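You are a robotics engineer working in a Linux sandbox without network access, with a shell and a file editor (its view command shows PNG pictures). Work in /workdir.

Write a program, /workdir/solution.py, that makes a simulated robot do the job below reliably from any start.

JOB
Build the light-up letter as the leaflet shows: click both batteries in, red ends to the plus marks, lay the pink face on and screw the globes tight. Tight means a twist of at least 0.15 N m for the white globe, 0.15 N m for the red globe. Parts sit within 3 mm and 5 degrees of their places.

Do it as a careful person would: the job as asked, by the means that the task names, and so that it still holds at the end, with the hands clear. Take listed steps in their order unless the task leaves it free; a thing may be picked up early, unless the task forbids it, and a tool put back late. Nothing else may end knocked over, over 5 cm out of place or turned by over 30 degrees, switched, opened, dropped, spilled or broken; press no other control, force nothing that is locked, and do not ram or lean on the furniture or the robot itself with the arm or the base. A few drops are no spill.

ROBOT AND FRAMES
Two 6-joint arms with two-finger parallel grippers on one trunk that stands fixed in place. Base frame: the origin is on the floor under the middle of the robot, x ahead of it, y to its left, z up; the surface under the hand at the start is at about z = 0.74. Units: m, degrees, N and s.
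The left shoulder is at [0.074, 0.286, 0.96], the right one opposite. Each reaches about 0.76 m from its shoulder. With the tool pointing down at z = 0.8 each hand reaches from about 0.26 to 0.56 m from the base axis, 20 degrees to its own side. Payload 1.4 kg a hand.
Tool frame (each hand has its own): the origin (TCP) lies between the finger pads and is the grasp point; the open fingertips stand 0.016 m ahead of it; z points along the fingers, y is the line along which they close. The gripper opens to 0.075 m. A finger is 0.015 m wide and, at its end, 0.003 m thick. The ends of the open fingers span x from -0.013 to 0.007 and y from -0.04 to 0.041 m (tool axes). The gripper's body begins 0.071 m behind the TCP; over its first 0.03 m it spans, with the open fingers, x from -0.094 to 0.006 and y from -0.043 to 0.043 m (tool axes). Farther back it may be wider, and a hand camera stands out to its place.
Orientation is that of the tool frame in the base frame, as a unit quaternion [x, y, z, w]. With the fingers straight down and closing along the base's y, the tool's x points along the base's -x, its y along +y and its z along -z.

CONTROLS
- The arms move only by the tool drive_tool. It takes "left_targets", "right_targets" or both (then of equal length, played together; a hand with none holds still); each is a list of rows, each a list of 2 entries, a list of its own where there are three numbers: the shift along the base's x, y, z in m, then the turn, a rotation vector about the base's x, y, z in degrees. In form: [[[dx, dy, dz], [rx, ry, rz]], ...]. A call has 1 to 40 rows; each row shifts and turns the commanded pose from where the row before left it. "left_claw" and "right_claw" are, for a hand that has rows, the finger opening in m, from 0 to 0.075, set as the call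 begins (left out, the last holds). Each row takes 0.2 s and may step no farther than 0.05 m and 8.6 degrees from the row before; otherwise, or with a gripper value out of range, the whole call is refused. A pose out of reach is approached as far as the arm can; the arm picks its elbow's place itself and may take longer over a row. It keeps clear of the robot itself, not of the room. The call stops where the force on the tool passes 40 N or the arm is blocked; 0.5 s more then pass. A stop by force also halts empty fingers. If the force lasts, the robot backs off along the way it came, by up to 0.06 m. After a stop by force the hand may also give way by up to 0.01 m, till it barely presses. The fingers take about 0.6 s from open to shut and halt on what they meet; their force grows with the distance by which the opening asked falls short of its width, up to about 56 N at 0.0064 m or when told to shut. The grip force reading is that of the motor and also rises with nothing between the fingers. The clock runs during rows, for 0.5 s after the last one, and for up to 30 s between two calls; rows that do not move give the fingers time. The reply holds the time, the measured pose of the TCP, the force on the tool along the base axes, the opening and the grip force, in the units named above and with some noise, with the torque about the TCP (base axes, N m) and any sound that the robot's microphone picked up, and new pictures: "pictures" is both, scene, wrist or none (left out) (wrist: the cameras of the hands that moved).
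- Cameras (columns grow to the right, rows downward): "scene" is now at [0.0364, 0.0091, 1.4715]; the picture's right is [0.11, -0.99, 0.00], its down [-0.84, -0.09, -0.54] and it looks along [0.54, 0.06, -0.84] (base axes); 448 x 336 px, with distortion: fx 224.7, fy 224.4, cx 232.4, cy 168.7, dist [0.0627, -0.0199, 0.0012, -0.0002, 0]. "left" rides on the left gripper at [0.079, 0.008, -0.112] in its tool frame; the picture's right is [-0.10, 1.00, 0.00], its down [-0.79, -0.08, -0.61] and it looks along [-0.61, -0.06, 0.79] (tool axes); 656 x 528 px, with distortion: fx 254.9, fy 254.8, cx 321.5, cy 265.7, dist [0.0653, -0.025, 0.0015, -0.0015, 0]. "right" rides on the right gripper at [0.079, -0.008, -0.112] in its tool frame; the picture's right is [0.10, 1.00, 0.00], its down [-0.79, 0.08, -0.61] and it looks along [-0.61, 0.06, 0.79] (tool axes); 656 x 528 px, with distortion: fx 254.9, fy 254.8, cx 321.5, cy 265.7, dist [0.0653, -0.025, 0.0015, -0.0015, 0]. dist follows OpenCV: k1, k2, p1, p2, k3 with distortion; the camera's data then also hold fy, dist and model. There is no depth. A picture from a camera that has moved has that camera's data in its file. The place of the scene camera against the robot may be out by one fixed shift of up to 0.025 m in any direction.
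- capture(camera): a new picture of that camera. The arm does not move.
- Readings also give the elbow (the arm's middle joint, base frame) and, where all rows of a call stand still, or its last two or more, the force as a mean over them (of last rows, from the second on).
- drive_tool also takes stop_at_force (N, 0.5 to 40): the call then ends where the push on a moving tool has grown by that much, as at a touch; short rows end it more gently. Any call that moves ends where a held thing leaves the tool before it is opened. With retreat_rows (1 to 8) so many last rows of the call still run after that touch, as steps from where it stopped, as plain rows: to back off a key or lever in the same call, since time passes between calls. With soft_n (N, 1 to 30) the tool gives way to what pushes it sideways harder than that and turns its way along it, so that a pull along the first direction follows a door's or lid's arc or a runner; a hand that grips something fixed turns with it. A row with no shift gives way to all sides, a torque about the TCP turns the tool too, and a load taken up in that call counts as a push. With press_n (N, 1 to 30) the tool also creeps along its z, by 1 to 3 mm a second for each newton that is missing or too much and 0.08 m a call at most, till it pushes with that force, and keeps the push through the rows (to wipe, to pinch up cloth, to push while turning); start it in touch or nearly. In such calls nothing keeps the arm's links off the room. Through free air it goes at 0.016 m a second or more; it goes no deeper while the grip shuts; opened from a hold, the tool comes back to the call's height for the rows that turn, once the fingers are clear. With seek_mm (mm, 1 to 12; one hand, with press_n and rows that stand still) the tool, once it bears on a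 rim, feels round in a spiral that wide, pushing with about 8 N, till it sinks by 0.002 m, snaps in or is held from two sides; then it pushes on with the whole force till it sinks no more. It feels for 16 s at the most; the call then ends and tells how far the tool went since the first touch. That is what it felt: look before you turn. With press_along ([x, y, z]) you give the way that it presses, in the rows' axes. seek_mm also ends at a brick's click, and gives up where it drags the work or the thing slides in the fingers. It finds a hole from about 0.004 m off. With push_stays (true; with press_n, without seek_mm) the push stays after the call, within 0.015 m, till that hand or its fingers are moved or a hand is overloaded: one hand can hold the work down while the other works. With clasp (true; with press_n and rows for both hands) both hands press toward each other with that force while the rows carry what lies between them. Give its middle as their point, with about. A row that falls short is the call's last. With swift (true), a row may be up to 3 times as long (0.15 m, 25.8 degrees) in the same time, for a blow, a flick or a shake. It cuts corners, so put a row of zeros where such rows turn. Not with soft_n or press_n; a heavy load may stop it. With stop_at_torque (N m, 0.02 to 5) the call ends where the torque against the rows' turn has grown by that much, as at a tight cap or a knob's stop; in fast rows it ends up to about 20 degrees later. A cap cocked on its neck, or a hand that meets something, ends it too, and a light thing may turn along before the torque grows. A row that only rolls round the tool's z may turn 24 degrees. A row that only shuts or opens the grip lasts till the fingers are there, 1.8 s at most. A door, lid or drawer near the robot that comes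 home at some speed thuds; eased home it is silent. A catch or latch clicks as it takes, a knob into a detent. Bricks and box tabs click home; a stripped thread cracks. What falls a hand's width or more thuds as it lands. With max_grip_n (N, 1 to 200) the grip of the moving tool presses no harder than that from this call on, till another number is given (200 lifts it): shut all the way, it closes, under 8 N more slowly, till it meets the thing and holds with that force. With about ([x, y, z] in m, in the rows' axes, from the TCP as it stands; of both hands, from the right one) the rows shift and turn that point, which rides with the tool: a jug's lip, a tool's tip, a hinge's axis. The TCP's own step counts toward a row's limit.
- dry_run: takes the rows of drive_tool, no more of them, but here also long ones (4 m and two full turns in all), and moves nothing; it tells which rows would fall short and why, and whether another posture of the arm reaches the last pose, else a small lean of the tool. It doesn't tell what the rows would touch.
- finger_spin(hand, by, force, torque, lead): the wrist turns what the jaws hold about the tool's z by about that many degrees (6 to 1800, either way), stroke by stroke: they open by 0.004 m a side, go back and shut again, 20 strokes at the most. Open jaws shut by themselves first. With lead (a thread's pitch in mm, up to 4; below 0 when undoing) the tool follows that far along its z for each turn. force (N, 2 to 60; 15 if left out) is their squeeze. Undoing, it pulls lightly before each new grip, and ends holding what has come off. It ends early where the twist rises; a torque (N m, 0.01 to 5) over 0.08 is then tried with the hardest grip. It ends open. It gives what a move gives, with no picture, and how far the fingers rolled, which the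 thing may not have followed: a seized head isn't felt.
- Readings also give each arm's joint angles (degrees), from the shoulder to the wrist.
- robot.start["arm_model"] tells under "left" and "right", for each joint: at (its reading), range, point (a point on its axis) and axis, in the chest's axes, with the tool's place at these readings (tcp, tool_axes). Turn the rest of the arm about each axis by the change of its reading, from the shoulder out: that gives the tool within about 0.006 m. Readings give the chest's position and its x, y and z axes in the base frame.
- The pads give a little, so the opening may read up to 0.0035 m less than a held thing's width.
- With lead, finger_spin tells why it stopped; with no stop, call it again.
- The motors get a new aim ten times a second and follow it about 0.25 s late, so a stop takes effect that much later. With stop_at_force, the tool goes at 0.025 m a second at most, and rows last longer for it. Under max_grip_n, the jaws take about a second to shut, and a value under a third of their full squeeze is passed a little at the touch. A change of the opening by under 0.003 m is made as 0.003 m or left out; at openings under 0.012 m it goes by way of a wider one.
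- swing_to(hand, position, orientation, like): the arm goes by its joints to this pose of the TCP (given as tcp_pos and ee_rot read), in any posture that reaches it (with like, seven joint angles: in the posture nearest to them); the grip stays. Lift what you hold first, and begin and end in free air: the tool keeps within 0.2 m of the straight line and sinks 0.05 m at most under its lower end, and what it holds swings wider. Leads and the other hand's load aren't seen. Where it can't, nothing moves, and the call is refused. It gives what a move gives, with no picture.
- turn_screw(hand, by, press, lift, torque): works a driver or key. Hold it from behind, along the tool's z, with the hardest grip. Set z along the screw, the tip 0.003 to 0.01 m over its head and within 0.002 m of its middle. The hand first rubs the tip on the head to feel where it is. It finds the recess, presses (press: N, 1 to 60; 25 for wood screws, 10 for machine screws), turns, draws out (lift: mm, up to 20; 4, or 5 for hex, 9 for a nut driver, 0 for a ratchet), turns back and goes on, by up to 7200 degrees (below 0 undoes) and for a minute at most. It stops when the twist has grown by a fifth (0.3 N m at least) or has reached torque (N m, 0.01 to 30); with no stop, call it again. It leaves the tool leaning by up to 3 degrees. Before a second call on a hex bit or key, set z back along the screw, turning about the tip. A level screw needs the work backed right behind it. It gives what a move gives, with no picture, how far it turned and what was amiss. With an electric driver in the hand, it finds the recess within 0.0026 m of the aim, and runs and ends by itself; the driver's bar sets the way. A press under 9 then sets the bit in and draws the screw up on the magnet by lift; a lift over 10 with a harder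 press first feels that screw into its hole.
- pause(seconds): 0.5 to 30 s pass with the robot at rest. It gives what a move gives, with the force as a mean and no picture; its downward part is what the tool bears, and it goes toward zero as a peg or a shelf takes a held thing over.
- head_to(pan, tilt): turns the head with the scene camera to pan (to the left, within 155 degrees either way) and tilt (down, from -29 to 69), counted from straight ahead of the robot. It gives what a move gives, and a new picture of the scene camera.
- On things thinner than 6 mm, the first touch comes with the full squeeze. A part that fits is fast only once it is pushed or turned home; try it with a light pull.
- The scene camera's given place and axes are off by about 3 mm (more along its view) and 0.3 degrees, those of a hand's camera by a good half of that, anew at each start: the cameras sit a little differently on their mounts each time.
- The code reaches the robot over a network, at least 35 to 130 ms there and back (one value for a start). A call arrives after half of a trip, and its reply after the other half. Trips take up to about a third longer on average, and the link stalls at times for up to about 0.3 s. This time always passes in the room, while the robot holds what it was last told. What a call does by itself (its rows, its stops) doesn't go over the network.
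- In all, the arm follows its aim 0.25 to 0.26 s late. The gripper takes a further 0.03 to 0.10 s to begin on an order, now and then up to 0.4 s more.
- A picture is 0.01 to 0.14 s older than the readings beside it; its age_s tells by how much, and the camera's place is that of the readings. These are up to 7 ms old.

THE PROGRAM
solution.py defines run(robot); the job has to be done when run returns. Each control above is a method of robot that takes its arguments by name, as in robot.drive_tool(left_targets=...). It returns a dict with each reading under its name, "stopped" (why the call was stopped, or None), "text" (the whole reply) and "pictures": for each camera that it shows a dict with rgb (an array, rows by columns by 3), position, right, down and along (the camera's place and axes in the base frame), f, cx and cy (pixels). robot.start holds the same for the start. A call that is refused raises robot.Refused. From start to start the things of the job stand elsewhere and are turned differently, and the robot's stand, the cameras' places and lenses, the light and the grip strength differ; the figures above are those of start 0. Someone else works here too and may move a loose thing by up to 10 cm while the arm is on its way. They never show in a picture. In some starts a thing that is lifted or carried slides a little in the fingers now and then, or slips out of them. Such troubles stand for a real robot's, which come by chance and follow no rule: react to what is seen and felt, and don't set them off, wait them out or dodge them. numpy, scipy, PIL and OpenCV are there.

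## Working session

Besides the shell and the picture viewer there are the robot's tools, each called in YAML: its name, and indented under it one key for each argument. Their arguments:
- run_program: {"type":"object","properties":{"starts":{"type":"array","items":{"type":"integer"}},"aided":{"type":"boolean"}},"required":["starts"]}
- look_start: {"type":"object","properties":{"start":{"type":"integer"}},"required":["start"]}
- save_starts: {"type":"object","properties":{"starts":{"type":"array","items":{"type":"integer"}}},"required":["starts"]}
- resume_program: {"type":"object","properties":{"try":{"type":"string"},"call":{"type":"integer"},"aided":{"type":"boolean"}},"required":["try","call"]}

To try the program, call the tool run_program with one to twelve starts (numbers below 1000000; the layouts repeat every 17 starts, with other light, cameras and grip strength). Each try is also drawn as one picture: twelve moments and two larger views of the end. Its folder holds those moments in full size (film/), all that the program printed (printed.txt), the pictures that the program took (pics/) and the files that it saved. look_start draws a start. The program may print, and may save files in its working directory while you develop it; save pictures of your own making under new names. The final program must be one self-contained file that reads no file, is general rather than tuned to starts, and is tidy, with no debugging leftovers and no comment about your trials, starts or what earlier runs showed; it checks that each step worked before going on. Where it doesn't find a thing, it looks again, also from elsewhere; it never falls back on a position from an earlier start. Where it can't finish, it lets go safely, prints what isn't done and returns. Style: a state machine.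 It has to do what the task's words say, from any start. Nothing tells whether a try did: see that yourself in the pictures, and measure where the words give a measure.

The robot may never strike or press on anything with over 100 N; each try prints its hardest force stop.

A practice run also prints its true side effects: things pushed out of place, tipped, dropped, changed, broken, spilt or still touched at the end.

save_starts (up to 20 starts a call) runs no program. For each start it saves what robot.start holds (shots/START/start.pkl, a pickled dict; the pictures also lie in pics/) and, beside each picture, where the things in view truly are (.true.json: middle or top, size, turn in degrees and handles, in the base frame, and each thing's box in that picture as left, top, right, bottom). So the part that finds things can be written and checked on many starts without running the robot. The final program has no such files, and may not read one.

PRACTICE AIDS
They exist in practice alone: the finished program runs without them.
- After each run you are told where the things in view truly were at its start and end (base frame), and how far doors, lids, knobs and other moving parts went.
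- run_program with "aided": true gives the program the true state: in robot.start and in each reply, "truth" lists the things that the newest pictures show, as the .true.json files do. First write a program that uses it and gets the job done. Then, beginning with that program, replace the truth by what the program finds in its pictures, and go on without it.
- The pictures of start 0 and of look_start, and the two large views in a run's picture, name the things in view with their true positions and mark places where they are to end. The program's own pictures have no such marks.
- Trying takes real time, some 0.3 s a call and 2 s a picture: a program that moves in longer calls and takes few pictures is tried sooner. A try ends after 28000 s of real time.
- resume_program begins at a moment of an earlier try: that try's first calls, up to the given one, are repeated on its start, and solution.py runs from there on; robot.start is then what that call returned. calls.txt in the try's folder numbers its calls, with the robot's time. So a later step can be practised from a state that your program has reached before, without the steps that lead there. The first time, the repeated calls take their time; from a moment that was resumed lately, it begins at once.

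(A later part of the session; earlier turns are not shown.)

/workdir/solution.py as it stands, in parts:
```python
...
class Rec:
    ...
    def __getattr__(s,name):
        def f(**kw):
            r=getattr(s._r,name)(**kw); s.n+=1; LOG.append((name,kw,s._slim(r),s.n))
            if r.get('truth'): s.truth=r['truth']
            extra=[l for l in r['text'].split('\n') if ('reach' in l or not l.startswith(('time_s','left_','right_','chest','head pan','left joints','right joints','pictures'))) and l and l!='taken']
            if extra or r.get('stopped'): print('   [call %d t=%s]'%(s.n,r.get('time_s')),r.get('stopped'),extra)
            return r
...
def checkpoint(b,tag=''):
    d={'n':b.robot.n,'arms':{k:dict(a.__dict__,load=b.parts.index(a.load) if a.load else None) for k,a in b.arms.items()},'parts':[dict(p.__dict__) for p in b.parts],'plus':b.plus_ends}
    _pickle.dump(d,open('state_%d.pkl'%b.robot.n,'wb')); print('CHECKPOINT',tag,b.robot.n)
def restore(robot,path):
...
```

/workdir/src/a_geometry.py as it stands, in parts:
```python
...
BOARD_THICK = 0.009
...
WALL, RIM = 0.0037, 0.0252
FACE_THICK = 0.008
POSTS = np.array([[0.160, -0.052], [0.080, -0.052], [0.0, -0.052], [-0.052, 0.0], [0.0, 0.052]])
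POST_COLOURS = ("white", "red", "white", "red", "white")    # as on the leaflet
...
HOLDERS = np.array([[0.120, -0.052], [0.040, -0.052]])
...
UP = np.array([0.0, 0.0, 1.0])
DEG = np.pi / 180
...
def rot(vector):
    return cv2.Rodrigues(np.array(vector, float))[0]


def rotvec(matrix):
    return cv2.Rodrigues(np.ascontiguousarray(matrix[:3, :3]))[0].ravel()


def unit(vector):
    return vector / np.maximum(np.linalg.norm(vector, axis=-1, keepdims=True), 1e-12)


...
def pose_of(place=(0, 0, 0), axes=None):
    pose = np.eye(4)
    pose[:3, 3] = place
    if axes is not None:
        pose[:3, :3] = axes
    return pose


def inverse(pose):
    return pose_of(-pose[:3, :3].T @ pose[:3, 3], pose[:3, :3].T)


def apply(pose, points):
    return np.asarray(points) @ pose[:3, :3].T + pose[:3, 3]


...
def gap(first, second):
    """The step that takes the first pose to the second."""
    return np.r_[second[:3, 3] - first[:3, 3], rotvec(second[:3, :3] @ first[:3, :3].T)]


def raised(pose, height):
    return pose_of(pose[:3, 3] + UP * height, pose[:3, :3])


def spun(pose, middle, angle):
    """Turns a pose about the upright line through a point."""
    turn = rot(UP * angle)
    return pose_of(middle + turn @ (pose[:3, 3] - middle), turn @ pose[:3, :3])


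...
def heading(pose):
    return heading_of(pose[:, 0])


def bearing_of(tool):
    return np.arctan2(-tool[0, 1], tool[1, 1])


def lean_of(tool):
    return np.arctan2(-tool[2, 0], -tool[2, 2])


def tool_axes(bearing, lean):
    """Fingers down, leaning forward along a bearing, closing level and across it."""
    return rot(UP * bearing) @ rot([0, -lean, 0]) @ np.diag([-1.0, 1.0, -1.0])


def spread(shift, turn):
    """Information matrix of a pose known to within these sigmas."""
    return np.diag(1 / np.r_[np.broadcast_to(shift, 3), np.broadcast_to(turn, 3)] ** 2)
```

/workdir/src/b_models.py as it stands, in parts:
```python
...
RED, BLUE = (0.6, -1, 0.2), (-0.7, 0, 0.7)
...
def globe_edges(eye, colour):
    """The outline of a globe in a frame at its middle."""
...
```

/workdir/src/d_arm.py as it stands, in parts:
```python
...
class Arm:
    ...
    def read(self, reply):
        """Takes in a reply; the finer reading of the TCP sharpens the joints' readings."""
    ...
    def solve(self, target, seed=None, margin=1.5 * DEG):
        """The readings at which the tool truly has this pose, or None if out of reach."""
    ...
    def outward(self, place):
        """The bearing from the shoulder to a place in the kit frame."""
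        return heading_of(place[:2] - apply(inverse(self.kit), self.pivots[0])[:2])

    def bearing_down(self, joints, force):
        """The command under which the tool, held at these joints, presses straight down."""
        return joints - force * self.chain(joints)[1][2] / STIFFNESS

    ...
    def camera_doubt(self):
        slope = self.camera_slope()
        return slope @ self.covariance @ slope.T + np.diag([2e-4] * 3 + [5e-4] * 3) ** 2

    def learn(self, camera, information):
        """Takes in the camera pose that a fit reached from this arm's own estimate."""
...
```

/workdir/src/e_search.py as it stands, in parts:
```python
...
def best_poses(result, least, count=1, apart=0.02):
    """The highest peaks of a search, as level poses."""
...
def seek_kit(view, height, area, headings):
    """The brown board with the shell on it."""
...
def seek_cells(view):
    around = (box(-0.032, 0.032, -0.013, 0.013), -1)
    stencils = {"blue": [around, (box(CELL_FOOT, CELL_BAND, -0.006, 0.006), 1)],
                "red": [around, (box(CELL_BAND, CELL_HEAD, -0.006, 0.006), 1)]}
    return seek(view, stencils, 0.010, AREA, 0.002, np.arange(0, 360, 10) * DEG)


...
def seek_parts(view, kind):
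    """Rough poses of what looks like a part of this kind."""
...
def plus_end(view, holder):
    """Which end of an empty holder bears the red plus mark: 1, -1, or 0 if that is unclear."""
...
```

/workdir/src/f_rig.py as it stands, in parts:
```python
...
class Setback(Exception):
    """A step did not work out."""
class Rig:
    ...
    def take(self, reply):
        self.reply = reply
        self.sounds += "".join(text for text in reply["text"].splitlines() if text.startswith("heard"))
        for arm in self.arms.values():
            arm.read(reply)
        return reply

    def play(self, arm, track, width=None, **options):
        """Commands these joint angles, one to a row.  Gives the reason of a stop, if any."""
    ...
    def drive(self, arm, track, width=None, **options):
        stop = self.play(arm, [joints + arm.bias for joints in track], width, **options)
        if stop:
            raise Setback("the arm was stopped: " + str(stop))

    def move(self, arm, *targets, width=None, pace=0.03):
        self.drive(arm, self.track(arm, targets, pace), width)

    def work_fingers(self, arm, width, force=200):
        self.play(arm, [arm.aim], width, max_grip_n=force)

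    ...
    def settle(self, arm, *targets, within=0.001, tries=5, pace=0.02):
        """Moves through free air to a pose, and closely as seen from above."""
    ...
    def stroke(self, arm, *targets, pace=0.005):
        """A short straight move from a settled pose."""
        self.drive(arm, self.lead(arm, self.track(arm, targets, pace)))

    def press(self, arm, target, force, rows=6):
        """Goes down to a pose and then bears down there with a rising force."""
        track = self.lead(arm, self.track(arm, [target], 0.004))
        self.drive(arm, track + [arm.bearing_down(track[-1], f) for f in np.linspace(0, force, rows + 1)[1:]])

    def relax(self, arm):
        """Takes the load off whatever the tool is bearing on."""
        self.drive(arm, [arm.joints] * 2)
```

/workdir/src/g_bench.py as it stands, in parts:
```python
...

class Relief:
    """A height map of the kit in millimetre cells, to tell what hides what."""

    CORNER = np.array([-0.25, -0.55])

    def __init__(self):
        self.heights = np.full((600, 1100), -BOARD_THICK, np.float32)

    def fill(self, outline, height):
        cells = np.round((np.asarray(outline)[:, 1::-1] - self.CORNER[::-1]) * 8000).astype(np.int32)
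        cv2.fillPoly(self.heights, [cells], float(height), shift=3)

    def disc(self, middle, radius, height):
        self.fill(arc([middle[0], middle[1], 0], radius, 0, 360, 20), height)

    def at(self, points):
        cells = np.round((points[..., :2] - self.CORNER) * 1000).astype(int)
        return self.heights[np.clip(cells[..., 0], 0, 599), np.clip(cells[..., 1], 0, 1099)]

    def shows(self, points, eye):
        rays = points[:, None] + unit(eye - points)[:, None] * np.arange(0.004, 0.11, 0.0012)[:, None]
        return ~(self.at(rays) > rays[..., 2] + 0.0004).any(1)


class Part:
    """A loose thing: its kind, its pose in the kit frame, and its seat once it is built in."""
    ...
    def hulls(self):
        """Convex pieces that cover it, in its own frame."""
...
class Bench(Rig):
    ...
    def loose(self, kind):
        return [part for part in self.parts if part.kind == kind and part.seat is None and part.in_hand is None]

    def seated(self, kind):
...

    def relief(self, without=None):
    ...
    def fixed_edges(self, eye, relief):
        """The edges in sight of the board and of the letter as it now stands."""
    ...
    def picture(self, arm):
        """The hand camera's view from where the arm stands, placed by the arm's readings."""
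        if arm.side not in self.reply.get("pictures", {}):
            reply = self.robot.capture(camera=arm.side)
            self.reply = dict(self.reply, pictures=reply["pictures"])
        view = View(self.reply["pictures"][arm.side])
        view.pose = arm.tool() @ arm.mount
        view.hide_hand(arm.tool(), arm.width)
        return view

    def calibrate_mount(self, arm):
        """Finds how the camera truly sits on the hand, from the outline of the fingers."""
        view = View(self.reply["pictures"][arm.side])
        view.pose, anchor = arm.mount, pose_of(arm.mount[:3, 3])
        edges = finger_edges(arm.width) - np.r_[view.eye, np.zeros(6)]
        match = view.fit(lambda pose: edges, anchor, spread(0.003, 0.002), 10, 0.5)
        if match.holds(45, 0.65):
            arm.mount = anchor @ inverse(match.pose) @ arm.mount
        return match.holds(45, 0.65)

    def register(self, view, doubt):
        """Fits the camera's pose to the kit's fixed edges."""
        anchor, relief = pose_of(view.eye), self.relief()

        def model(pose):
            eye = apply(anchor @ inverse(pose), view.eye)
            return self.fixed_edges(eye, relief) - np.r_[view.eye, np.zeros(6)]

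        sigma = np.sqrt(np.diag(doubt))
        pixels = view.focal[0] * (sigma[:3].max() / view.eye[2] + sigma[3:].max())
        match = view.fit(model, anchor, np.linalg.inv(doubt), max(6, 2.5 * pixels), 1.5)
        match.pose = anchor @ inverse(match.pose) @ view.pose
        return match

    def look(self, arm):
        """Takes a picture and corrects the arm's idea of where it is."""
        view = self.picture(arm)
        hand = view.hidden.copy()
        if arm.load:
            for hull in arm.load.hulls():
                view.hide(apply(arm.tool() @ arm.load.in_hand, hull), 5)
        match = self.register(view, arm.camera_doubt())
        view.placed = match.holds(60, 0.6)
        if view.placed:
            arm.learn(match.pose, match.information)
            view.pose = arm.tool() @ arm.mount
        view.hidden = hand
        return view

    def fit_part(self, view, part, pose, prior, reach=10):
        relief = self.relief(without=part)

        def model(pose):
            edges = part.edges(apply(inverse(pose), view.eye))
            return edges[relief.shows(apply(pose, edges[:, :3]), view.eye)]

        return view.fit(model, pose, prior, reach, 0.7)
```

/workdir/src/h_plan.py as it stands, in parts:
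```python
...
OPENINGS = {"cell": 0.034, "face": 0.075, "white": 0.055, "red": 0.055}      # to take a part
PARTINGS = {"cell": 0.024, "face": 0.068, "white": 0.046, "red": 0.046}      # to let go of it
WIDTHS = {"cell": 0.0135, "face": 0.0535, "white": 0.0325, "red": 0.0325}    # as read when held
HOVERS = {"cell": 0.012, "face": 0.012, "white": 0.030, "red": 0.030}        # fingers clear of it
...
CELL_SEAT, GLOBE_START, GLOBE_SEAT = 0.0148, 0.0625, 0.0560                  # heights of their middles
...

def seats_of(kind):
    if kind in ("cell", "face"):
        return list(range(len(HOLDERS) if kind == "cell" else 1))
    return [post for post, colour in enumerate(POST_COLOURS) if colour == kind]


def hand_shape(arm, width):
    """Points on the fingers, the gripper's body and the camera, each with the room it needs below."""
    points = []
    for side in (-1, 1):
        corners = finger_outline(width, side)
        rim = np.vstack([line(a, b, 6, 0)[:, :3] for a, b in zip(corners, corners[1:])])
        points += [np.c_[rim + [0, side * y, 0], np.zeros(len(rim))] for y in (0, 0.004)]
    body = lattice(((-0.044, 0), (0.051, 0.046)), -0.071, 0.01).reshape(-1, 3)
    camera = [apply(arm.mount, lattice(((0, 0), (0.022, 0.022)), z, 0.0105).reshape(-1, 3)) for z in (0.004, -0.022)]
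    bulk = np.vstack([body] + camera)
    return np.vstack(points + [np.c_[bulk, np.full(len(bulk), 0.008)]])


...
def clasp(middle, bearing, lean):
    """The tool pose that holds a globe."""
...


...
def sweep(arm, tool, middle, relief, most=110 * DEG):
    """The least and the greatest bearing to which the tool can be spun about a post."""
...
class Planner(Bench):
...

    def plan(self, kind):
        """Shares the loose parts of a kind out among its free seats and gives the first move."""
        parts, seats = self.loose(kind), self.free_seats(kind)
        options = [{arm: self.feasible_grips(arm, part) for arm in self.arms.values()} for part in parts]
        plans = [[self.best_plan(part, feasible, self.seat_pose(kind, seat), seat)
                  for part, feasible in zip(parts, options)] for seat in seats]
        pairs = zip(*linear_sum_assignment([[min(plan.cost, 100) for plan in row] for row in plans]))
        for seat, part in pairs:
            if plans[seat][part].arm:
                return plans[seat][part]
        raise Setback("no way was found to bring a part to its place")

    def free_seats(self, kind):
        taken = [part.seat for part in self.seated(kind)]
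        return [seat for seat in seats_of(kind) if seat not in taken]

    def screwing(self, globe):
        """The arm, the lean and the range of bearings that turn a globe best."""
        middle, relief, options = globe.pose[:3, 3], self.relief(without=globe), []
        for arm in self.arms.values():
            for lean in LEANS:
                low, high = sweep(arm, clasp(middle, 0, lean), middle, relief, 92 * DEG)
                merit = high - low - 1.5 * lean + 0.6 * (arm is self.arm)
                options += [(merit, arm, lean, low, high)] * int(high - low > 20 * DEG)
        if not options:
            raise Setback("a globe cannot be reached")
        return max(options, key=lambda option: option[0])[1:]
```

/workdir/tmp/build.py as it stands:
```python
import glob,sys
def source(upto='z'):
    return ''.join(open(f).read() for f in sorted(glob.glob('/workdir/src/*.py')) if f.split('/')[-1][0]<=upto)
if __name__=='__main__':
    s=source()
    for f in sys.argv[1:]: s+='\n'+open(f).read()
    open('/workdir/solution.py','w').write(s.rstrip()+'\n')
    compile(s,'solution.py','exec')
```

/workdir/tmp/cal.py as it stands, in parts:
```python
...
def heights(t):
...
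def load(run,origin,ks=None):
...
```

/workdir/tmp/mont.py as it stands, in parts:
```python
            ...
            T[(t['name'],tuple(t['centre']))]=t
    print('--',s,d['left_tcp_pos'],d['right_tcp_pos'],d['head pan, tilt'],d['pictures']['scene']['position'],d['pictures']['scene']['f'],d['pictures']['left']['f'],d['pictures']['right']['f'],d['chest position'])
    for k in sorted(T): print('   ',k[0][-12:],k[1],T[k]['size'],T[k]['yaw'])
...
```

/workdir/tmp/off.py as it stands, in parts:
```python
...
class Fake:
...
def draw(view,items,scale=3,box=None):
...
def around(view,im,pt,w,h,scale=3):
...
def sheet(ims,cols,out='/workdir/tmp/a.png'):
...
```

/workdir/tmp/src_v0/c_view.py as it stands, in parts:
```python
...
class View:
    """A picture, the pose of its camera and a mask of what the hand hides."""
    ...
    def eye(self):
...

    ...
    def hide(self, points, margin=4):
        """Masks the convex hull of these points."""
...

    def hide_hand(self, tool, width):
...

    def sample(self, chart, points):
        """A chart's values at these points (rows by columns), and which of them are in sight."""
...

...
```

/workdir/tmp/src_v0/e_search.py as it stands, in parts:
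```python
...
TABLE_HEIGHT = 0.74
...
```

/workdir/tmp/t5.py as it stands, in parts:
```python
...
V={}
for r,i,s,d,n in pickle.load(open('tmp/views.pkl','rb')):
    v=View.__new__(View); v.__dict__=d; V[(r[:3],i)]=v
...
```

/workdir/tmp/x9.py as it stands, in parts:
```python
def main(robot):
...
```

```bash
cd /workdir
python3 - <<'E'
p='/workdir/src/a_geometry.py'; s=open(p).read()
s=s.replace('''def spread(shift, turn):
    """Information matrix of a pose known to within these sigmas."""
    return np.diag(1 / np.r_[np.broadcast_to(shift, 3), np.broadcast_to(turn, 3)] ** 2)
''','''def spread(shift, turn, frame=np.eye(4)):
    """Information matrix of a pose known to within these sigmas (mm, degrees) along a frame's axes."""
    sigmas = np.r_[np.broadcast_to(shift, 3) / 1000, np.broadcast_to(turn, 3) * DEG]
    axes = np.kron(np.eye(2), frame[:3, :3])
    return axes @ np.diag(sigmas ** -2.0) @ axes.T
''')
open(p,'w').write(s)
p='/workdir/src/h_plan.py'; s=open(p).read()
s=s.replace("def plan(self, kind):","def next_plan(self, kind):")
open(p,'w').write(s)
p='/workdir/src/g_bench.py'; s=open(p).read()
s=s.replace("spread(0.003, 0.002)","spread(3, 0.12)")
s=s.replace('''        if arm.side not in self.reply.get("pictures", {}):
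            reply = self.robot.capture(camera=arm.side)
            self.reply = dict(self.reply, pictures=reply["pictures"])
        view = View(self.reply["pictures"][arm.side])
''','''        view = View(self.robot.capture(camera=arm.side)["pictures"][arm.side])
''')
s=s.replace('''        view = View(self.reply["pictures"][arm.side])
        view.pose, anchor''','''        view = View(self.robot.start["pictures"][arm.side])
        view.pose, anchor''')
s=s.replace("view.placed = match.holds(60, 0.6)","view.placed = match.holds(20 if arm.load else 45, 0.6)")
s+='''
    def refit(self, view, part):
        """Sharpens the pose of a loose part.  Tells whether it is seen there."""
        shift, turn, inliers = LYING[part.kind]
        match = self.fit_part(view, part, part.pose, spread(shift, turn), 10)
        if match.holds(inliers, 0.55):
            part.pose = match.pose
        return match.holds(inliers, 0.55)

    def refit_held(self, view, arm):
        """Finds how the part now sits in the fingers.  Tells whether it is seen there."""
        part, tool = arm.load, arm.tool()
        shift, turn, inliers = HELD[part.kind]
        match = self.fit_part(view, part, tool @ part.in_hand, spread(shift, turn, tool), 16)
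        if match.holds(inliers, 0.5):
            part.in_hand = inverse(tool) @ match.pose
        return match.holds(inliers, 0.5)

    def in_sight(self, view, part, relief):
        points = apply(part.pose, np.vstack(part.hulls()))
        seen = view.sample(view.hidden, points[None])[1][0] & relief.shows(points, view.eye)
        return seen.mean() > 0.85 and np.linalg.norm(view.eye - part.pose[:3, 3]) < SIGHT

    def scan(self, view):
        """Brings the list of loose parts up to date with what a view shows."""
        hand = view.hidden.copy()
        for part in self.parts:
            if part.seat is not None or part.in_hand is not None:
                pose = part.pose if part.in_hand is None else self.arm.tool() @ part.in_hand
                for hull in part.hulls():
                    view.hide(apply(pose, hull), 3)
        for kind in KINDS:
            for part in self.loose(kind):
                if self.in_sight(view, part, self.relief(without=part)) and not self.refit(view, part):
                    self.parts.remove(part)
            for pose in seek_parts(view, kind) if self.free_seats(kind) else []:
                self.consider(view, Part(kind, pose))
        view.hidden = hand

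    def consider(self, view, part):
        """Lists a newly sighted part, if it bears a closer look."""
        if part.kind == "face":
            part.pose = raised(part.pose, -FACE_THICK / 2)
        known = sorted(self.loose(part.kind), key=lambda other: np.linalg.norm(gap(other.pose, part.pose)[:3]))
        if known and np.linalg.norm(gap(known[0].pose, part.pose)[:3]) < 0.012:
            return
        if np.linalg.norm(view.eye - part.pose[:3, 3]) < SIGHT and self.refit(view, part):
            self.parts.append(part)
            if len(known) >= len(self.free_seats(part.kind)):
                unseen = [other for other in known if not self.refit(view, other)]
                self.parts.remove(unseen[0] if unseen else part)

    def free_seats(self, kind):
        taken = [part.seat for part in self.seated(kind)]
        return [seat for seat in seats_of(kind) if seat not in taken]
'''
s=s.replace('''class Relief:''','''KINDS = ("cell", "face", "white", "red")                      # in the leaflet's order
SIGHT = 0.42                                                  # a hand camera tells parts this far off

# How far a part may be from where it is thought to be (mm, degrees), and the edges that prove it.
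LYING = {"cell": ((5, 5, 2), (0.5, 0.5, 8), 22), "face": ((5, 5, 4), (1.5, 1.5, 4), 60),
         "white": ((5, 5, 0.3), 0.1, 22), "red": ((5, 5, 0.3), 0.1, 22)}
HELD = {"cell": ((3, 0.3, 2), (0.3, 8, 0.3), 22), "face": (3, (2, 5, 2), 60),
        "white": ((1, 0.3, 1), 0.1, 15), "red": ((1, 0.3, 1), 0.1, 15)}


def seats_of(kind):
    if kind in POST_COLOURS:
        return [post for post, colour in enumerate(POST_COLOURS) if colour == kind]
    return list(range(len(HOLDERS) if kind == "cell" else 1))


class Relief:''')
open(p,'w').write(s)
p='/workdir/src/h_plan.py'; s=open(p).read()
a=s.index("def seats_of"); b=s.index("def hand_shape"); s=s[:a]+s[b:]
a=s.index("    def free_seats"); b=s.index("    def screwing"); s=s[:a]+s[b:]
open(p,'w').write(s)
E
cat > src/i_job.py <<'E'


# ---------------------------------------------------------------- the job

TIGHT = 0.22                # N m by which the twist has to grow; the task asks for 0.15
SCREW_GRIP = 24             # N; the pads slip long before a thread could strip


class Job(Planner):
    """The state machine.  Each state is a method that returns the next state."""

    def __init__(self, robot):
        super().__init__(robot)
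        self.plan, self.setbacks = None, 0

    def run(self):
        state = self.survey
        while state:
            try:
                state = state()
            except (Setback, self.robot.Refused) as setback:
                print("Setback:", setback)
                state = None

    # -- moves that the states share

    def safe_height(self):
        return self.relief().heights.max() + 0.045

    def aloft(self, arm, pose, height=None):
        """The pose at the height for travel, drawn toward the shoulder as far as reach demands."""
        pose = raised(pose, max(0, (height or self.safe_height()) - pose[2, 3]))
        inward = rot(UP * arm.outward(pose[:3, 3])) @ [-0.01, 0, 0]
        for step in range(15):
            drawn = pose_of(pose[:3, 3] + step * inward, pose[:3, :3])
            if arm.solve(drawn, margin=3 * DEG) is not None:
                return drawn
        return pose

    def travel(self, arm, pose, width=None):
        """Goes up, over and to a stop above a pose."""
        if self.arm not in (None, arm):
            self.park(self.arm)
        self.arm = arm
        rise = self.track(arm, [self.aloft(arm, arm.tool())], 0.015)
        if arm.tool()[2, 3] < self.safe_height() - 0.01:
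            self.drive(arm, rise)
        self.move(arm, self.aloft(arm, pose), width=width)

    def park(self, arm):
        outside = 0.40 if arm.side == "left" else -0.40
        rest = inverse(arm.kit) @ pose_of([0.33, outside, 0.97], tool_axes(0, 10 * DEG))
        self.move(arm, self.aloft(arm, arm.tool(), 0.16), rest)

    def view_from(self, arm, place, turn, lean):
        self.travel(arm, pose_of(place, tool_axes(arm.outward(place) + turn * DEG, lean * DEG)))
        return self.look(arm)

    def holds(self, arm, kind):
        return abs(arm.width - WIDTHS[kind]) < 0.0035

    def watch_load(self, arm):
        """Makes sure that the part is still in the fingers, and finds how it sits there."""
        if not self.holds(arm, arm.load.kind):
            raise Setback("the part has left the fingers")
        return self.refit_held(self.look(arm), arm)

    def let_go(self, arm):
        part = arm.load
        self.relax(arm)
        part.pose = arm.tool() @ part.in_hand
        self.work_fingers(arm, PARTINGS[part.kind])
        part.in_hand = arm.load = None

    def seating_pose(self):
        """Where the tool has to be to bring its load to the plan's goal."""
        return self.plan.goal @ inverse(self.plan.part.in_hand)

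    # -- states

    def survey(self):
        """Finds the kit, then teaches each arm where it truly is."""
        scene = View(self.robot.start["pictures"]["scene"])
        area = (np.array([0.42, 0]), (0.25, 0.35))
        kit = best_poses(seek_kit(scene, TABLE_HEIGHT + BOARD_THICK, area, np.arange(-40, 41, 4) * DEG), 0)[0]
        for arm in self.arms.values():
            self.calibrate_mount(arm)
            arm.state[:4] = np.r_[kit[:3, 3], heading(kit)]
        self.park(self.arms["right"])
        for side, sign in (("left", 1), ("right", -1)):
            for place, turn, lean in (([0.02, 0.10, 0.2], 0, 15), ([0.03, 0.03, 0.13], -40, 25),
                                      ([0.04, 0.05, 0.11], 25, 25)):
                view = self.view_from(self.arms[side], np.array(place) * [1, sign, 1], turn * sign, lean)
                if view.placed:
                    self.scan(view)
                    self.plus_ends = [known or plus_end(view, holder) for known, holder in zip(self.plus_ends, HOLDERS)]
        return self.choose

    def choose(self):
        """Takes up the next step of the leaflet."""
        kind = next((kind for kind in KINDS if self.free_seats(kind)), None)
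        if kind is None:
            return self.finish
        if not self.loose(kind):
            raise Setback("no part was found")
        self.plan = self.next_plan(kind)
        return self.approach

    def approach(self):
        """Goes above the part and makes sure that it still lies as planned for."""
        arm, part = self.plan.arm, self.plan.part
        planned = part.pose
        self.travel(arm, part.pose @ self.plan.grip, OPENINGS[part.kind])
        self.scan(self.look(arm))
        if part not in self.parts or np.linalg.norm(gap(planned, part.pose)[:3]) > 0.008:
            return self.choose
        return self.pick

    def pick(self):
        arm, part = self.plan.arm, self.plan.part
        for _ in range(3):
            hover = raised(part.pose @ self.plan.grip, HOVERS[part.kind])
            self.settle(arm, hover)
            if not self.refit(self.look(arm), part):
                self.parts.remove(part)
                return self.choose
            if np.linalg.norm(gap(arm.tool(), part.pose @ self.plan.grip)[:2]) < 0.002:
                break
        self.stroke(arm, part.pose @ self.plan.grip)
        self.work_fingers(arm, 0)
        if not self.holds(arm, part.kind):
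            raise Setback("the fingers did not close on the part")
        part.in_hand, arm.load = inverse(arm.tool()) @ part.pose, part
        if part.kind != "face":
            part.in_hand[1, 3] = 0
        if part.kind == "cell":
            along = unit(part.in_hand[:3, 0] * [1, 0, 1])
            part.in_hand[:3, :3] = rot(np.cross(part.in_hand[:3, 0], along)) @ part.in_hand[:3, :3]
        self.stroke(arm, raised(arm.tool(), 0.02))
        return self.carry

    def carry(self):
        """Brings the part over its place and lines it up."""
        arm, part = self.plan.arm, self.plan.part
        self.travel(arm, self.seating_pose())
        self.watch_load(arm)
        height = {"cell": 0.020, "face": 0.031}.get(part.kind, 0.014)
        for _ in range(4):
            self.settle(arm, raised(self.seating_pose(), height), within=0.0007)
            self.watch_load(arm)
            if np.linalg.norm(gap(arm.tool() @ part.in_hand, self.plan.goal)[:2]) < 0.001:
                break
        return {"cell": self.click_in, "face": self.lay_on}.get(part.kind, self.start_thread)

    def click_in(self):
        arm, cell = self.plan.arm, self.plan.part
        self.sounds = ""
        for force in (12, 18):
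            self.press(arm, raised(self.seating_pose(), 0.004), force)
            if "snap" in self.sounds:
                break
        self.let_go(arm)
        self.stroke(arm, raised(arm.tool(), 0.025))
        self.refit(self.look(arm), cell)
        if "snap" not in self.sounds:
            raise Setback("the battery did not click in")
        cell.seat, cell.pose = self.plan.seat, self.plan.goal
        return self.choose

    def lay_on(self):
        arm, face = self.plan.arm, self.plan.part
        self.press(arm, self.seating_pose(), 5, 3)
        if (arm.tool() @ face.in_hand)[2, 3] > RIM + 0.004:
            raise Setback("the face did not go down")
        self.let_go(arm)
        self.stroke(arm, raised(arm.tool(), 0.03))
        face.seat, face.pose = self.plan.seat, self.plan.goal
        self.look(arm)
        return self.choose

    def start_thread(self):
        arm, globe, middle = self.plan.arm, self.plan.part, self.plan.goal[:3, 3]
        tool = self.seating_pose()
        self.press(arm, tool, 5, 3)
        if abs((arm.tool() @ globe.in_hand)[2, 3] - GLOBE_START) > 0.004:
            raise Setback("the globe did not meet the thread")
        low, _ = sweep(arm, tool, middle, self.relief(), 70 * DEG)
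        turns = np.arange(0, bearing_of(tool) - low, 5 * DEG)
        track = self.arc_track(arm, [spun(tool, middle, -turn) for turn in turns])
        self.drive(arm, [arm.bearing_down(joints, 5) for joints in track])
        self.let_go(arm)
        globe.seat, globe.pose = self.plan.seat, self.plan.goal
        return self.screw

    def arc_track(self, arm, poses):
        track = [arm.joints]
        for pose in poses:
            track.append(arm.solve(pose, track[-1]))
            if track[-1] is None:
                raise Setback("a pose is out of reach")
        return track[1:]

    def screw(self):
        globe = self.plan.part
        arm, lean, low, high = self.screwing(globe)
        post = POSTS[globe.seat]
        bearings = np.linspace(high, low, int((high - low) / (7.5 * DEG)) + 2)
        if arm is not self.arm:
            tool = clasp(np.r_[post, GLOBE_START], (low + high) / 2, lean)
            self.travel(arm, tool, PARTINGS[globe.kind])
            self.look(arm)
            self.settle(arm, raised(tool, HOVERS[globe.kind]))
            self.look(arm)
            self.stroke(arm, tool)
        turned = 0
        while turned < 2000 * DEG:
            height = max(GLOBE_SEAT, GLOBE_START - 0.002 * turned / (2 * np.pi))
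            middle = np.r_[post, height]
            now = bearing_of(arm.tool())
            back = np.linspace(now, high, int(abs(high - now) / (7.5 * DEG)) + 2)
            self.move(arm, *[clasp(middle, bearing, lean) for bearing in back])
            track = self.arc_track(arm, [clasp(middle, bearing, lean) for bearing in bearings])
            self.work_fingers(arm, 0, SCREW_GRIP)
            stop = self.play(arm, [joints + arm.bias for joints in track], stop_at_torque=TIGHT)
            turned += high - bearing_of(arm.tool())
            self.work_fingers(arm, PARTINGS[globe.kind])
            if stop and turned > 900 * DEG:
                break
        globe.pose = pose_of(np.r_[post, GLOBE_SEAT])
        self.stroke(arm, raised(arm.tool(), 0.03))
        self.look(arm)
        return self.choose

    def finish(self):
        self.park(self.arm)
        return None


def run(robot):
    Job(robot).run()
E
cat > tmp/dev.py <<'E'


import pickle as _pickle, sys as _sys, traceback as _tb
np.set_printoptions(precision=3,suppress=True,linewidth=200)
LOG=[]; VIEWS=[]
def mm(v): return str(np.round(np.asarray(v)*1e3,1).tolist()).replace(', ',' ')
def dg(v): return str(np.round(np.asarray(v)/DEG,1).tolist()).replace(', ',' ')
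def show(g): return '%s %s'%(mm(g[:3]),dg(g[3:]))
class Rec:
    def __init__(s,robot): s._r=robot; s.start=robot.start; s.Refused=robot.Refused; s.n=0; s.truth=robot.start.get('truth'); s.t=0; LOG.append(('start',{},s._slim(robot.start),0))
    def _slim(s,r):
        d=dict(r); d['pictures']={c:dict(p,rgb=cv2.imencode('.png',np.asarray(p['rgb']),[cv2.IMWRITE_PNG_COMPRESSION,1])[1]) for c,p in (r.get('pictures') or {}).items()}; return d
    def __getattr__(s,name):
        def f(**kw):
            r=getattr(s._r,name)(**kw); s.n+=1; LOG.append((name,kw,s._slim(r),s.n)); s.t=r.get('time_s',s.t)
            if r.get('truth') and r.get('pictures'): s.truth=r['truth']
            extra=[l for l in r['text'].split('\n') if ('reach' in l or not l.startswith(('time_s','left_','right_','chest','head pan','left joints','right joints','pictures'))) and l and l!='taken']
            if (extra and name!='capture') or r.get('stopped'): say('   [call %d t=%s]'%(s.n,r.get('time_s')),r.get('stopped'),extra)
            return r
        return f
_OUT=open('trace.txt','w')
def say(*a): print(*a,file=_OUT,flush=True)
def dump(): _pickle.dump(LOG,open('log.pkl','wb')); _pickle.dump(VIEWS,open('views.pkl','wb'))
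NAMES={'cell':'batt','face':'face','white':'white','red':'red'}
def truth_of(b,kind,near):
    T=b.robot.truth or []
    sh=[t for t in (b.robot.start.get('truth') or [])+T if 'shell' in t['name']]
    if sh: truth_of.o=np.array(sh[-1]['centre'])-[.0515,0,.024]
    c=[t for t in T if NAMES[kind] in t['name']]
    if not c or not hasattr(truth_of,'o'): return ''
    off={'face':[.0515,0,.004],'cell':[0,0,0]}.get(kind,[0,0,-.002])
    t=min(c,key=lambda t:np.linalg.norm(np.array(t['centre'])-truth_of.o-off-near))
    return 'true %s yaw %s tilt %s'%(mm(np.array(t['centre'])-truth_of.o-off),t['yaw'],t['tilt'])
def _wrap(cls,name,fn):
    old=getattr(cls,name)
    def f(s,*a,**k): return fn(old,s,*a,**k)
    f.__name__=name; setattr(cls,name,f)
def _reg(old,s,view,doubt):
    m=old(s,view,doubt); say('   look',s.robot.n,'in',m.inliers,'%.2f'%m.share,show(gap(view.pose,m.pose))); return m
_wrap(Bench,'register',_reg)
def _look(old,s,arm):
    v=old(s,arm); VIEWS.append(dict(n=s.robot.n,side=arm.side,pose=v.pose,tool=arm.tool(),width=arm.width,placed=v.placed,truth=s.robot.truth,parts=[dict(p.__dict__) for p in s.parts],plus=list(s.plus_ends))); return v
_wrap(Bench,'look',_look)
def _fit(old,s,view,part,pose,prior,reach=10):
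    m=old(s,view,part,pose,prior,reach)
    if (s.plan and part is s.plan.part) or part not in s.parts or m.share<.55: say('     fit',part.kind,'held' if part.in_hand is not None else '',m.inliers,'%.2f'%m.share,'by',show(gap(pose,m.pose)),'at',mm(m.pose[:3,3]),dg(rotvec(m.pose)) if part.kind in('cell','face') else '',truth_of(s,part.kind,m.pose[:3,3]))
    return m
_wrap(Bench,'fit_part',_fit)
def _rep(tag):
    def fn(old,s,arm,*a,**k):
        n=s.robot.n; r=old(s,arm,*a,**k); t=arm.tool(); T=[x for x in a if np.shape(x)==(4,4)]
        say('   ',tag,s.robot.n,'(%d)'%(s.robot.n-n),'err '+show(gap(T[-1],t)) if T else 'tcp '+mm(t[:3,3])+' b %.0f'%(bearing_of(t)/DEG),'load '+mm((t@arm.load.in_hand)[:3,3]) if arm.load else '','F',arm.force,'Mz',arm.moment[2],'w %.1f g %.0f'%(arm.width*1e3,arm.grip)); return r
    return fn
for _n in('settle','stroke','press','work_fingers'): _wrap(Rig,_n,_rep(_n))
def checkpoint(b,state):
    d=dict(b.__dict__); r=d.pop('robot'); d.pop('reply')
    def plain(o): return o.__dict__
    objs=list(b.arms.values())+b.parts+([b.plan,b.plan.part] if b.plan else [])
    class P(_pickle.Pickler):
        def reducer_override(s,o):
            if type(o).__name__ in('Arm','Part','Plan'): return (Blank,(type(o).__name__,),o.__dict__)
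            return NotImplemented
    P(open('state_%d.pkl'%r.n,'wb')).dump((r.n,state,d,getattr(truth_of,'o',None)))
import types as _types
def Blank(name): c=globals()[name]; return c.__new__(c)
_m=_types.ModuleType('devblank'); _m.Blank=Blank; _sys.modules['devblank']=_m; Blank.__module__='devblank'
def _state(old,s):
    checkpoint(s,old.__name__)
    p=s.plan; say('==',old.__name__,s.robot.n,'t=%s'%s.robot.t,('%s%s %s lean %.0f b %.0f cost %.1f'%(p.part.kind,p.seat,p.arm.side,lean_of(p.part.pose@p.grip)/DEG,bearing_of(p.part.pose@p.grip)/DEG,p.cost)) if old.__name__=='approach' else '')
    try: return old(s)
    except Exception as e: say('!! ',repr(e)); raise
for _n in [n for n in('survey','choose','approach','pick','carry','click_in','lay_on','start_thread','screw','finish','search','recover','set_down','inspect','check_globe','give_up','tighten','read_marks') if hasattr(Job,n)]: _wrap(Job,_n,_state)
RESUME=None
def run(robot):
    try:
        if RESUME:
            n,state,d,o=_pickle.load(open(RESUME,'rb')); b=Job(Rec(robot)); b.__dict__.update(d); b.robot.n=n
            if o is not None: truth_of.o=o
            if 'left_width' in robot.start: b.take(robot.start)
            if 'main' in globals(): return main(b)
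            b.survey=getattr(b,state)
        else: b=Job(Rec(robot))
        b.run(); print('calls',b.robot.n,'pictures',len(VIEWS),'time',b.robot.t)
    except Exception: say(_tb.format_exc()); raise
    finally: dump()
E
cat > tmp/last.sh <<'E'
#!/bin/bash
cd /workdir; D=$(ls -d runs/* | tail -1); echo $D; cat $D/trace.txt | cut -c1-${1:-200}
E
python3 tmp/build.py tmp/dev.py
```

```text
(no output)
```

run_program:
  starts: [1]
  aided: true

```text
start 1: the program ran to its end; ended at 25 s after 14 calls; force stops 0; side effects: none; picture: runs/020_start1/film.png
truly, at the start (base frame, m): marquee letter face middle [0.546, 0.215, 0.763], turned 0.0 degrees; battery middle [0.462, -0.205, 0.76], turned 0.0 degrees; battery middle [0.462, -0.26, 0.76], turned 0.0 degrees; white globe middle [0.562, -0.205, 0.768], turned -90.0 degrees; red globe middle [0.562, -0.345, 0.768], turned -90.0 degrees; white globe middle [0.562, -0.275, 0.768], turned -90.0 degrees; red globe middle [0.632, -0.24, 0.768], turned -90.0 degrees; white globe middle [0.632, -0.31, 0.768], turned -90.0 degrees; marquee letter shell middle [0.546, -0.04, 0.773], turned 0.0 degrees; marquee letter work board middle [0.547, -0.04, 0.75], turned -90.0 degrees
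truly, at the end (base frame, m): marquee letter face middle [0.546, 0.215, 0.763], turned 0.0 degrees; battery middle [0.462, -0.205, 0.76], turned 0.0 degrees; battery middle [0.462, -0.26, 0.76], turned 0.0 degrees; white globe middle [0.562, -0.205, 0.768], turned -90.0 degrees; red globe middle [0.562, -0.345, 0.768], turned -90.0 degrees; white globe middle [0.562, -0.275, 0.768], turned -90.0 degrees; red globe middle [0.632, -0.24, 0.768], turned -90.0 degrees; white globe middle [0.632, -0.31, 0.768], turned -90.0 degrees; marquee letter shell middle [0.546, -0.04, 0.773], turned 0.0 degrees; marquee letter work board middle [0.547, -0.04, 0.75], turned -90.0 degrees; marquee letter leaflet middle [0.89, -0.141, 0.873], turned -78.0 degrees; drying block middle [0.555, 0.702, 0.748], turned -90.0 degrees
Setback: no part was found
calls 14 pictures 6 time 24.6
```

```bash
cd /workdir; tmp/last.sh | head -70
```

```text
runs/020_start1
== survey 0 t=0 
   look 3 in 349 0.99 [16.6 5.0 1.4] [-0.5 4.7 1.6]
     fit face  165 1.00 by [-2.1 -0.8 1.8] [0.2 -0.1 0.0] at [-0.1 255.2 9.8] [0.2 -0.1 0.0] true [-0.0 255.0 10.0] yaw 0.0 tilt 0
     fit white  17 0.28 by [-1.5 -0.2 -0.0] [0.0 0.0 0.0] at [34.5 -66.2 21.0]  true [67.5 -165.0 21.0] yaw -90.0 tilt 0
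     fit white  14 0.36 by [3.9 -8.8 0.0] [0.0 0.0 0.0] at [69.9 -29.8 21.0]  true [67.5 -165.0 21.0] yaw -90.0 tilt 0
     fit white  14 0.47 by [2.4 9.5 -0.0] [0.0 0.0 0.0] at [71.4 -65.5 21.0]  true [67.5 -165.0 21.0] yaw -90.0 tilt 0
   look 5 in 74 0.19 [-1.8 1.3 0.3] [0.3 0.4 0.1]
   look 7 in 27 0.08 [-1.5 0.7 -1.1] [0.3 0.3 -0.2]
   look 10 in 386 0.99 [11.2 -0.3 5.2] [-0.1 -2.1 -1.9]
     fit white  57 0.95 by [1.0 2.2 0.1] [0.0 0.0 0.0] at [67.0 -234.8 21.1]  true [67.5 -235.0 21.0] yaw -90.0 tilt 0
     fit white  58 0.97 by [1.0 0.1 0.1] [0.0 0.0 0.0] at [67.0 -164.9 21.1]  true [67.5 -165.0 21.0] yaw -90.0 tilt 0
     fit white  48 0.80 by [-0.7 -3.0 0.1] [0.0 0.0 0.0] at [137.3 -270.0 21.1]  true [137.5 -270.0 21.0] yaw -90.0 tilt 0
     fit white  10 0.37 by [0.3 -10.9 0.0] [0.0 0.0 0.0] at [114.3 -382.9 21.0]  true [137.5 -270.0 21.0] yaw -90.0 tilt 0
     fit red  35 0.58 by [-1.4 0.9 -0.2] [0.0 0.0 0.0] at [67.6 -305.1 20.8]  true [67.5 -305.0 21.0] yaw -90.0 tilt 0
     fit red  42 0.70 by [4.9 -1.5 -0.1] [0.0 0.0 0.0] at [136.9 -199.5 20.9]  true [137.5 -200.0 21.0] yaw -90.0 tilt 0
   look 12 in 412 0.99 [-0.9 -1.8 1.0] [-0.0 0.3 -0.1]
     fit white  14 0.37 by [4.9 -10.5 -0.1] [0.0 0.0 0.0] at [55.9 190.5 20.9]  true [67.5 -165.0 21.0] yaw -90.0 tilt 0
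     fit white  15 0.29 by [3.5 1.5 0.0] [0.0 0.0 0.0] at [117.5 -34.5 21.0]  true [67.5 -165.0 21.0] yaw -90.0 tilt 0
     fit white  14 0.33 by [-1.1 -2.7 -0.0] [0.0 0.0 0.0] at [76.9 -41.7 21.0]  true [67.5 -165.0 21.0] yaw -90.0 tilt 0
     fit white  12 0.20 by [1.7 -0.6 -0.0] [0.0 0.0 0.0] at [37.7 -39.6 21.0]  true [67.5 -165.0 21.0] yaw -90.0 tilt 0
     fit white  19 0.33 by [-2.7 -0.9 0.0] [0.0 0.0 0.0] at [6.3 29.1 21.0]  true [67.5 -165.0 21.0] yaw -90.0 tilt 0
   look 14 in 287 0.97 [0.7 0.7 0.2] [0.1 -0.1 0.3]
     fit white  3 0.17 by [0.1 -0.4 -0.0] [0.0 0.0 0.0] at [57.1 197.6 21.0]  true [67.5 -165.0 21.0] yaw -90.0 tilt 0
     fit white  10 0.26 by [-5.4 -6.7 -0.1] [0.0 0.0 0.0] at [99.6 194.3 20.9]  true [67.5 -165.0 21.0] yaw -90.0 tilt 0
     fit red  32 0.53 by [-0.3 0.2 -0.2] [0.0 0.0 0.0] at [136.6 -199.3 20.7]  true [137.5 -200.0 21.0] yaw -90.0 tilt 0
     fit red  31 0.52 by [4.3 -1.1 -0.2] [0.0 0.0 0.0] at [136.3 -199.1 20.8]  true [137.5 -200.0 21.0] yaw -90.0 tilt 0
== choose 14 t=24.6 
!!  Setback('no part was found')
```

```bash
cd /workdir; cat >> tmp/off.py <<'E'

import glob
def run_dir(n): return glob.glob('/workdir/runs/%03d_*'%n)[0]
class Run:
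    def __init__(s,n):
        s.dir=run_dir(n); s.log=pickle.load(open(s.dir+'/log.pkl','rb')); s.views={v['n']:v for v in pickle.load(open(s.dir+'/views.pkl','rb'))}
        s.off=min(s.views)-min(k for _,_,r,k in s.log[1:] if r['pictures'] and 'scene' not in r['pictures']) if s.views else 0
        s.calls={k:(name,kw,r) for name,kw,r,k in s.log}
    def pic(s,n,side):
        p=dict(s.calls[n][2]['pictures'][side]); p['rgb']=cv2.imdecode(p['rgb'],1); return p
    def start(s):
        st=dict(s.log[0][2]); st['pictures']={c:s.pic(0,c) for c in st['pictures']}; return st
    def view(s,n):
        d=s.views[n]; v=View(s.pic(n,d['side'])); v.pose=d['pose']; v.hide_hand(d['tool'],d['width']); v.tool=d['tool']; v.placed=d['placed']; v.d=d; return v
    def bench(s,n):
        b=Job.__new__(Job); d=s.views[n]; b.plus_ends=d['plus']; b.parts=[]; b.plan=None
        for x in d['parts']: p=Part(x['kind'],x['pose']); p.__dict__.update(x); b.parts.append(p)
        return b
E
cat > tmp/t10.py <<'E'
from off import *
R=Run(20); ims=[]
b=Job(Fake(R.start()))
for a in b.arms.values():
    m=a.mount; print(b.calibrate_mount(a), show(gap(m,a.mount)))
for n in (3,5,7,10):
    v=R.view(n); b=R.bench(n); e=b.fixed_edges(v.eye,b.relief())
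    ims.append(draw(v,[(e[:,:3],(0,255,0))],1)[::-1,::-1])
sheet(ims,2)
v=R.view(10); r=seek_cells(v); print(r[0].max(), [mm(p[:3,3]) for p in best_poses(r,0.1,3)])
E
cd tmp; python3 t10.py
```

```text
True [-1.5  0.2  3.1] mm [-0.1  0.1 -0. ] deg
True [-2.2  1.1  1.2] mm [-0. -0. -0.] deg
0.39380357 [array([ 118., -202.,   10.]), array([ 130., -184.,   10.]), array([ 130., -222.,   10.])]
```

View /workdir/tmp/a.png

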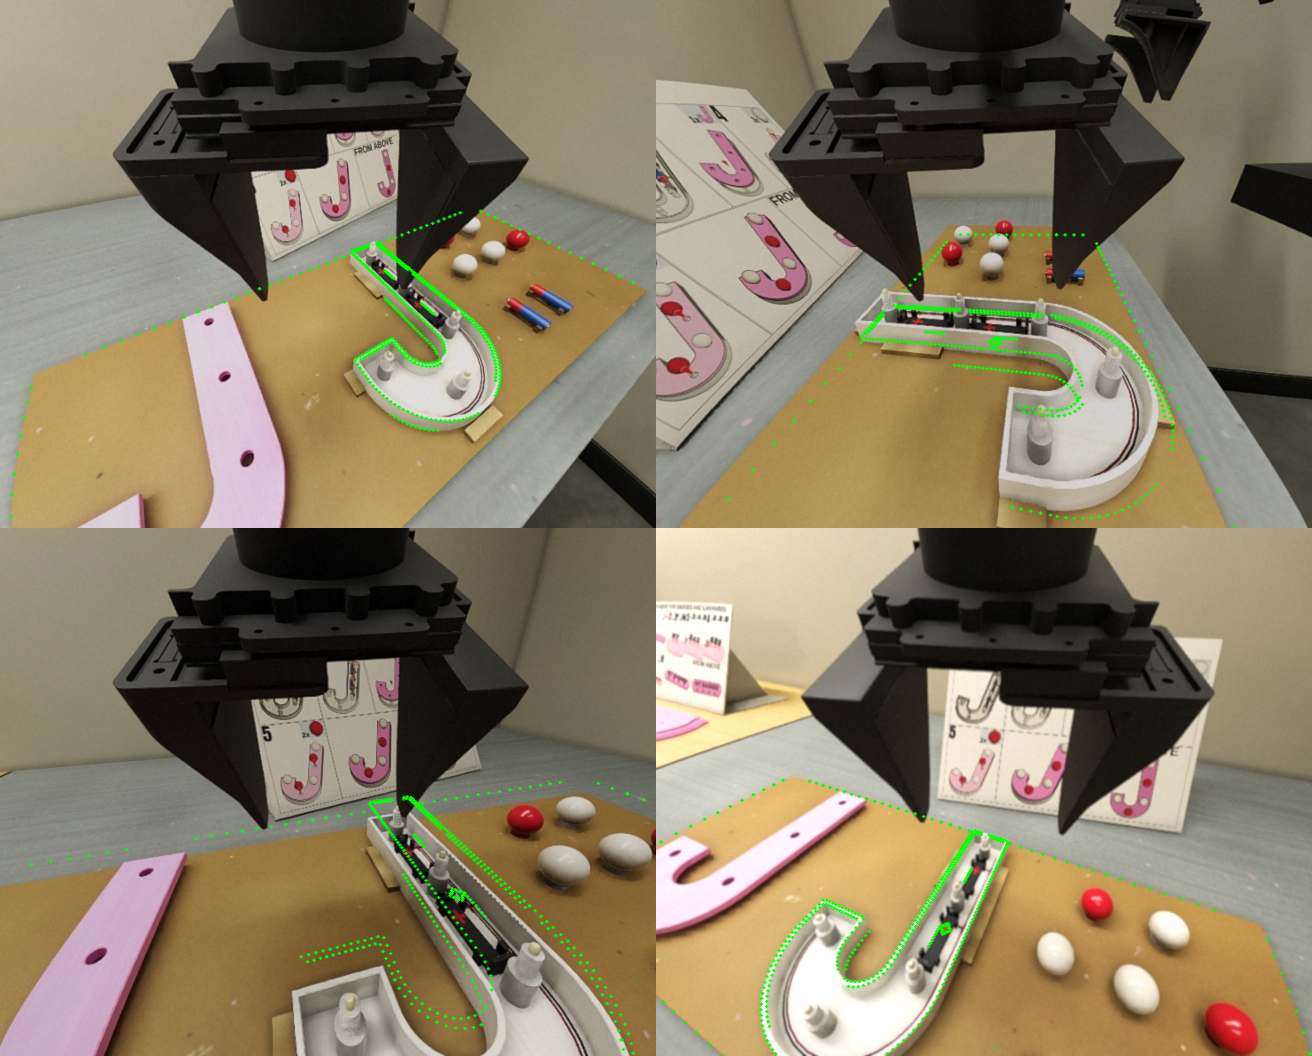

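```bash
cd /workdir; cat > tmp/t11.py <<'E'
from off import *
R=Run(20); ims=[]
for n in (10,12,14):
    v=R.view(n); b=R.bench(n)
    for k,p in (('red',[.137,-.2,.021]),('red',[.067,-.305,.021]),('white',[.067,-.165,.021]),('white',[.137,-.27,.021])):
        e=globe_edges(v.eye-p,RED)[:,:3]+p
        ims.append(around(v,draw(v,[(e,(0,255,0))],5),p,330,300,5))
sheet(ims,4)
b=Job(Fake(R.start())); a=b.arms['left']; b.calibrate_mount(a); a.state[:3]=[.4945,-.04,.749]
for n in (3,5,7):
    a.read(R.calls[n-1][2]); v=R.view(n); v.pose=a.tool()@a.mount; d=a.camera_doubt(); s=np.sqrt(np.diag(d)); print(n,show(s), v.focal[0]*(s[:3].max()/v.eye[2]+s[3:].max()))
    m=b.register(v,d); print(m.inliers,m.share,show(gap(v.pose,m.pose)))
    if m.share>.6: a.learn(m.pose,m.information)
    print(a.state[:4],dg(a.state[4:10]))
E
cd tmp; python3 t11.py
```

```text
3 [32.  31.6  9.3] mm [2.2 2.4 4.3] deg 47.81896639991376
349 0.9858757062146892 [ 1.1 10.1  1.4] mm [-0.5  4.7  1.6] deg
[ 0.4829 -0.0506  0.748  -0.0034] [-0.2  0.3  0.5  3.  -2.2  1.8]
5 [3.3 1.5 1.3] mm [0.3 0.7 0.4] deg 7.110972148232237
71 0.19346049046321526 [-0.4  1.  -0.1] mm [ 0.2  0.2 -0.2] deg
[ 0.4829 -0.0506  0.748  -0.0034] [-0.2  0.3  0.5  3.  -2.2  1.8]
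7 [2.5 1.8 1.2] mm [0.5 0.3 0.4] deg 5.781950680538655
37 0.12171052631578948 [-0.1  1.2 -0.8] mm [ 0.5  0.3 -0.1] deg
[ 0.4829 -0.0506  0.748  -0.0034] [-0.2  0.3  0.5  3.  -2.2  1.8]
```

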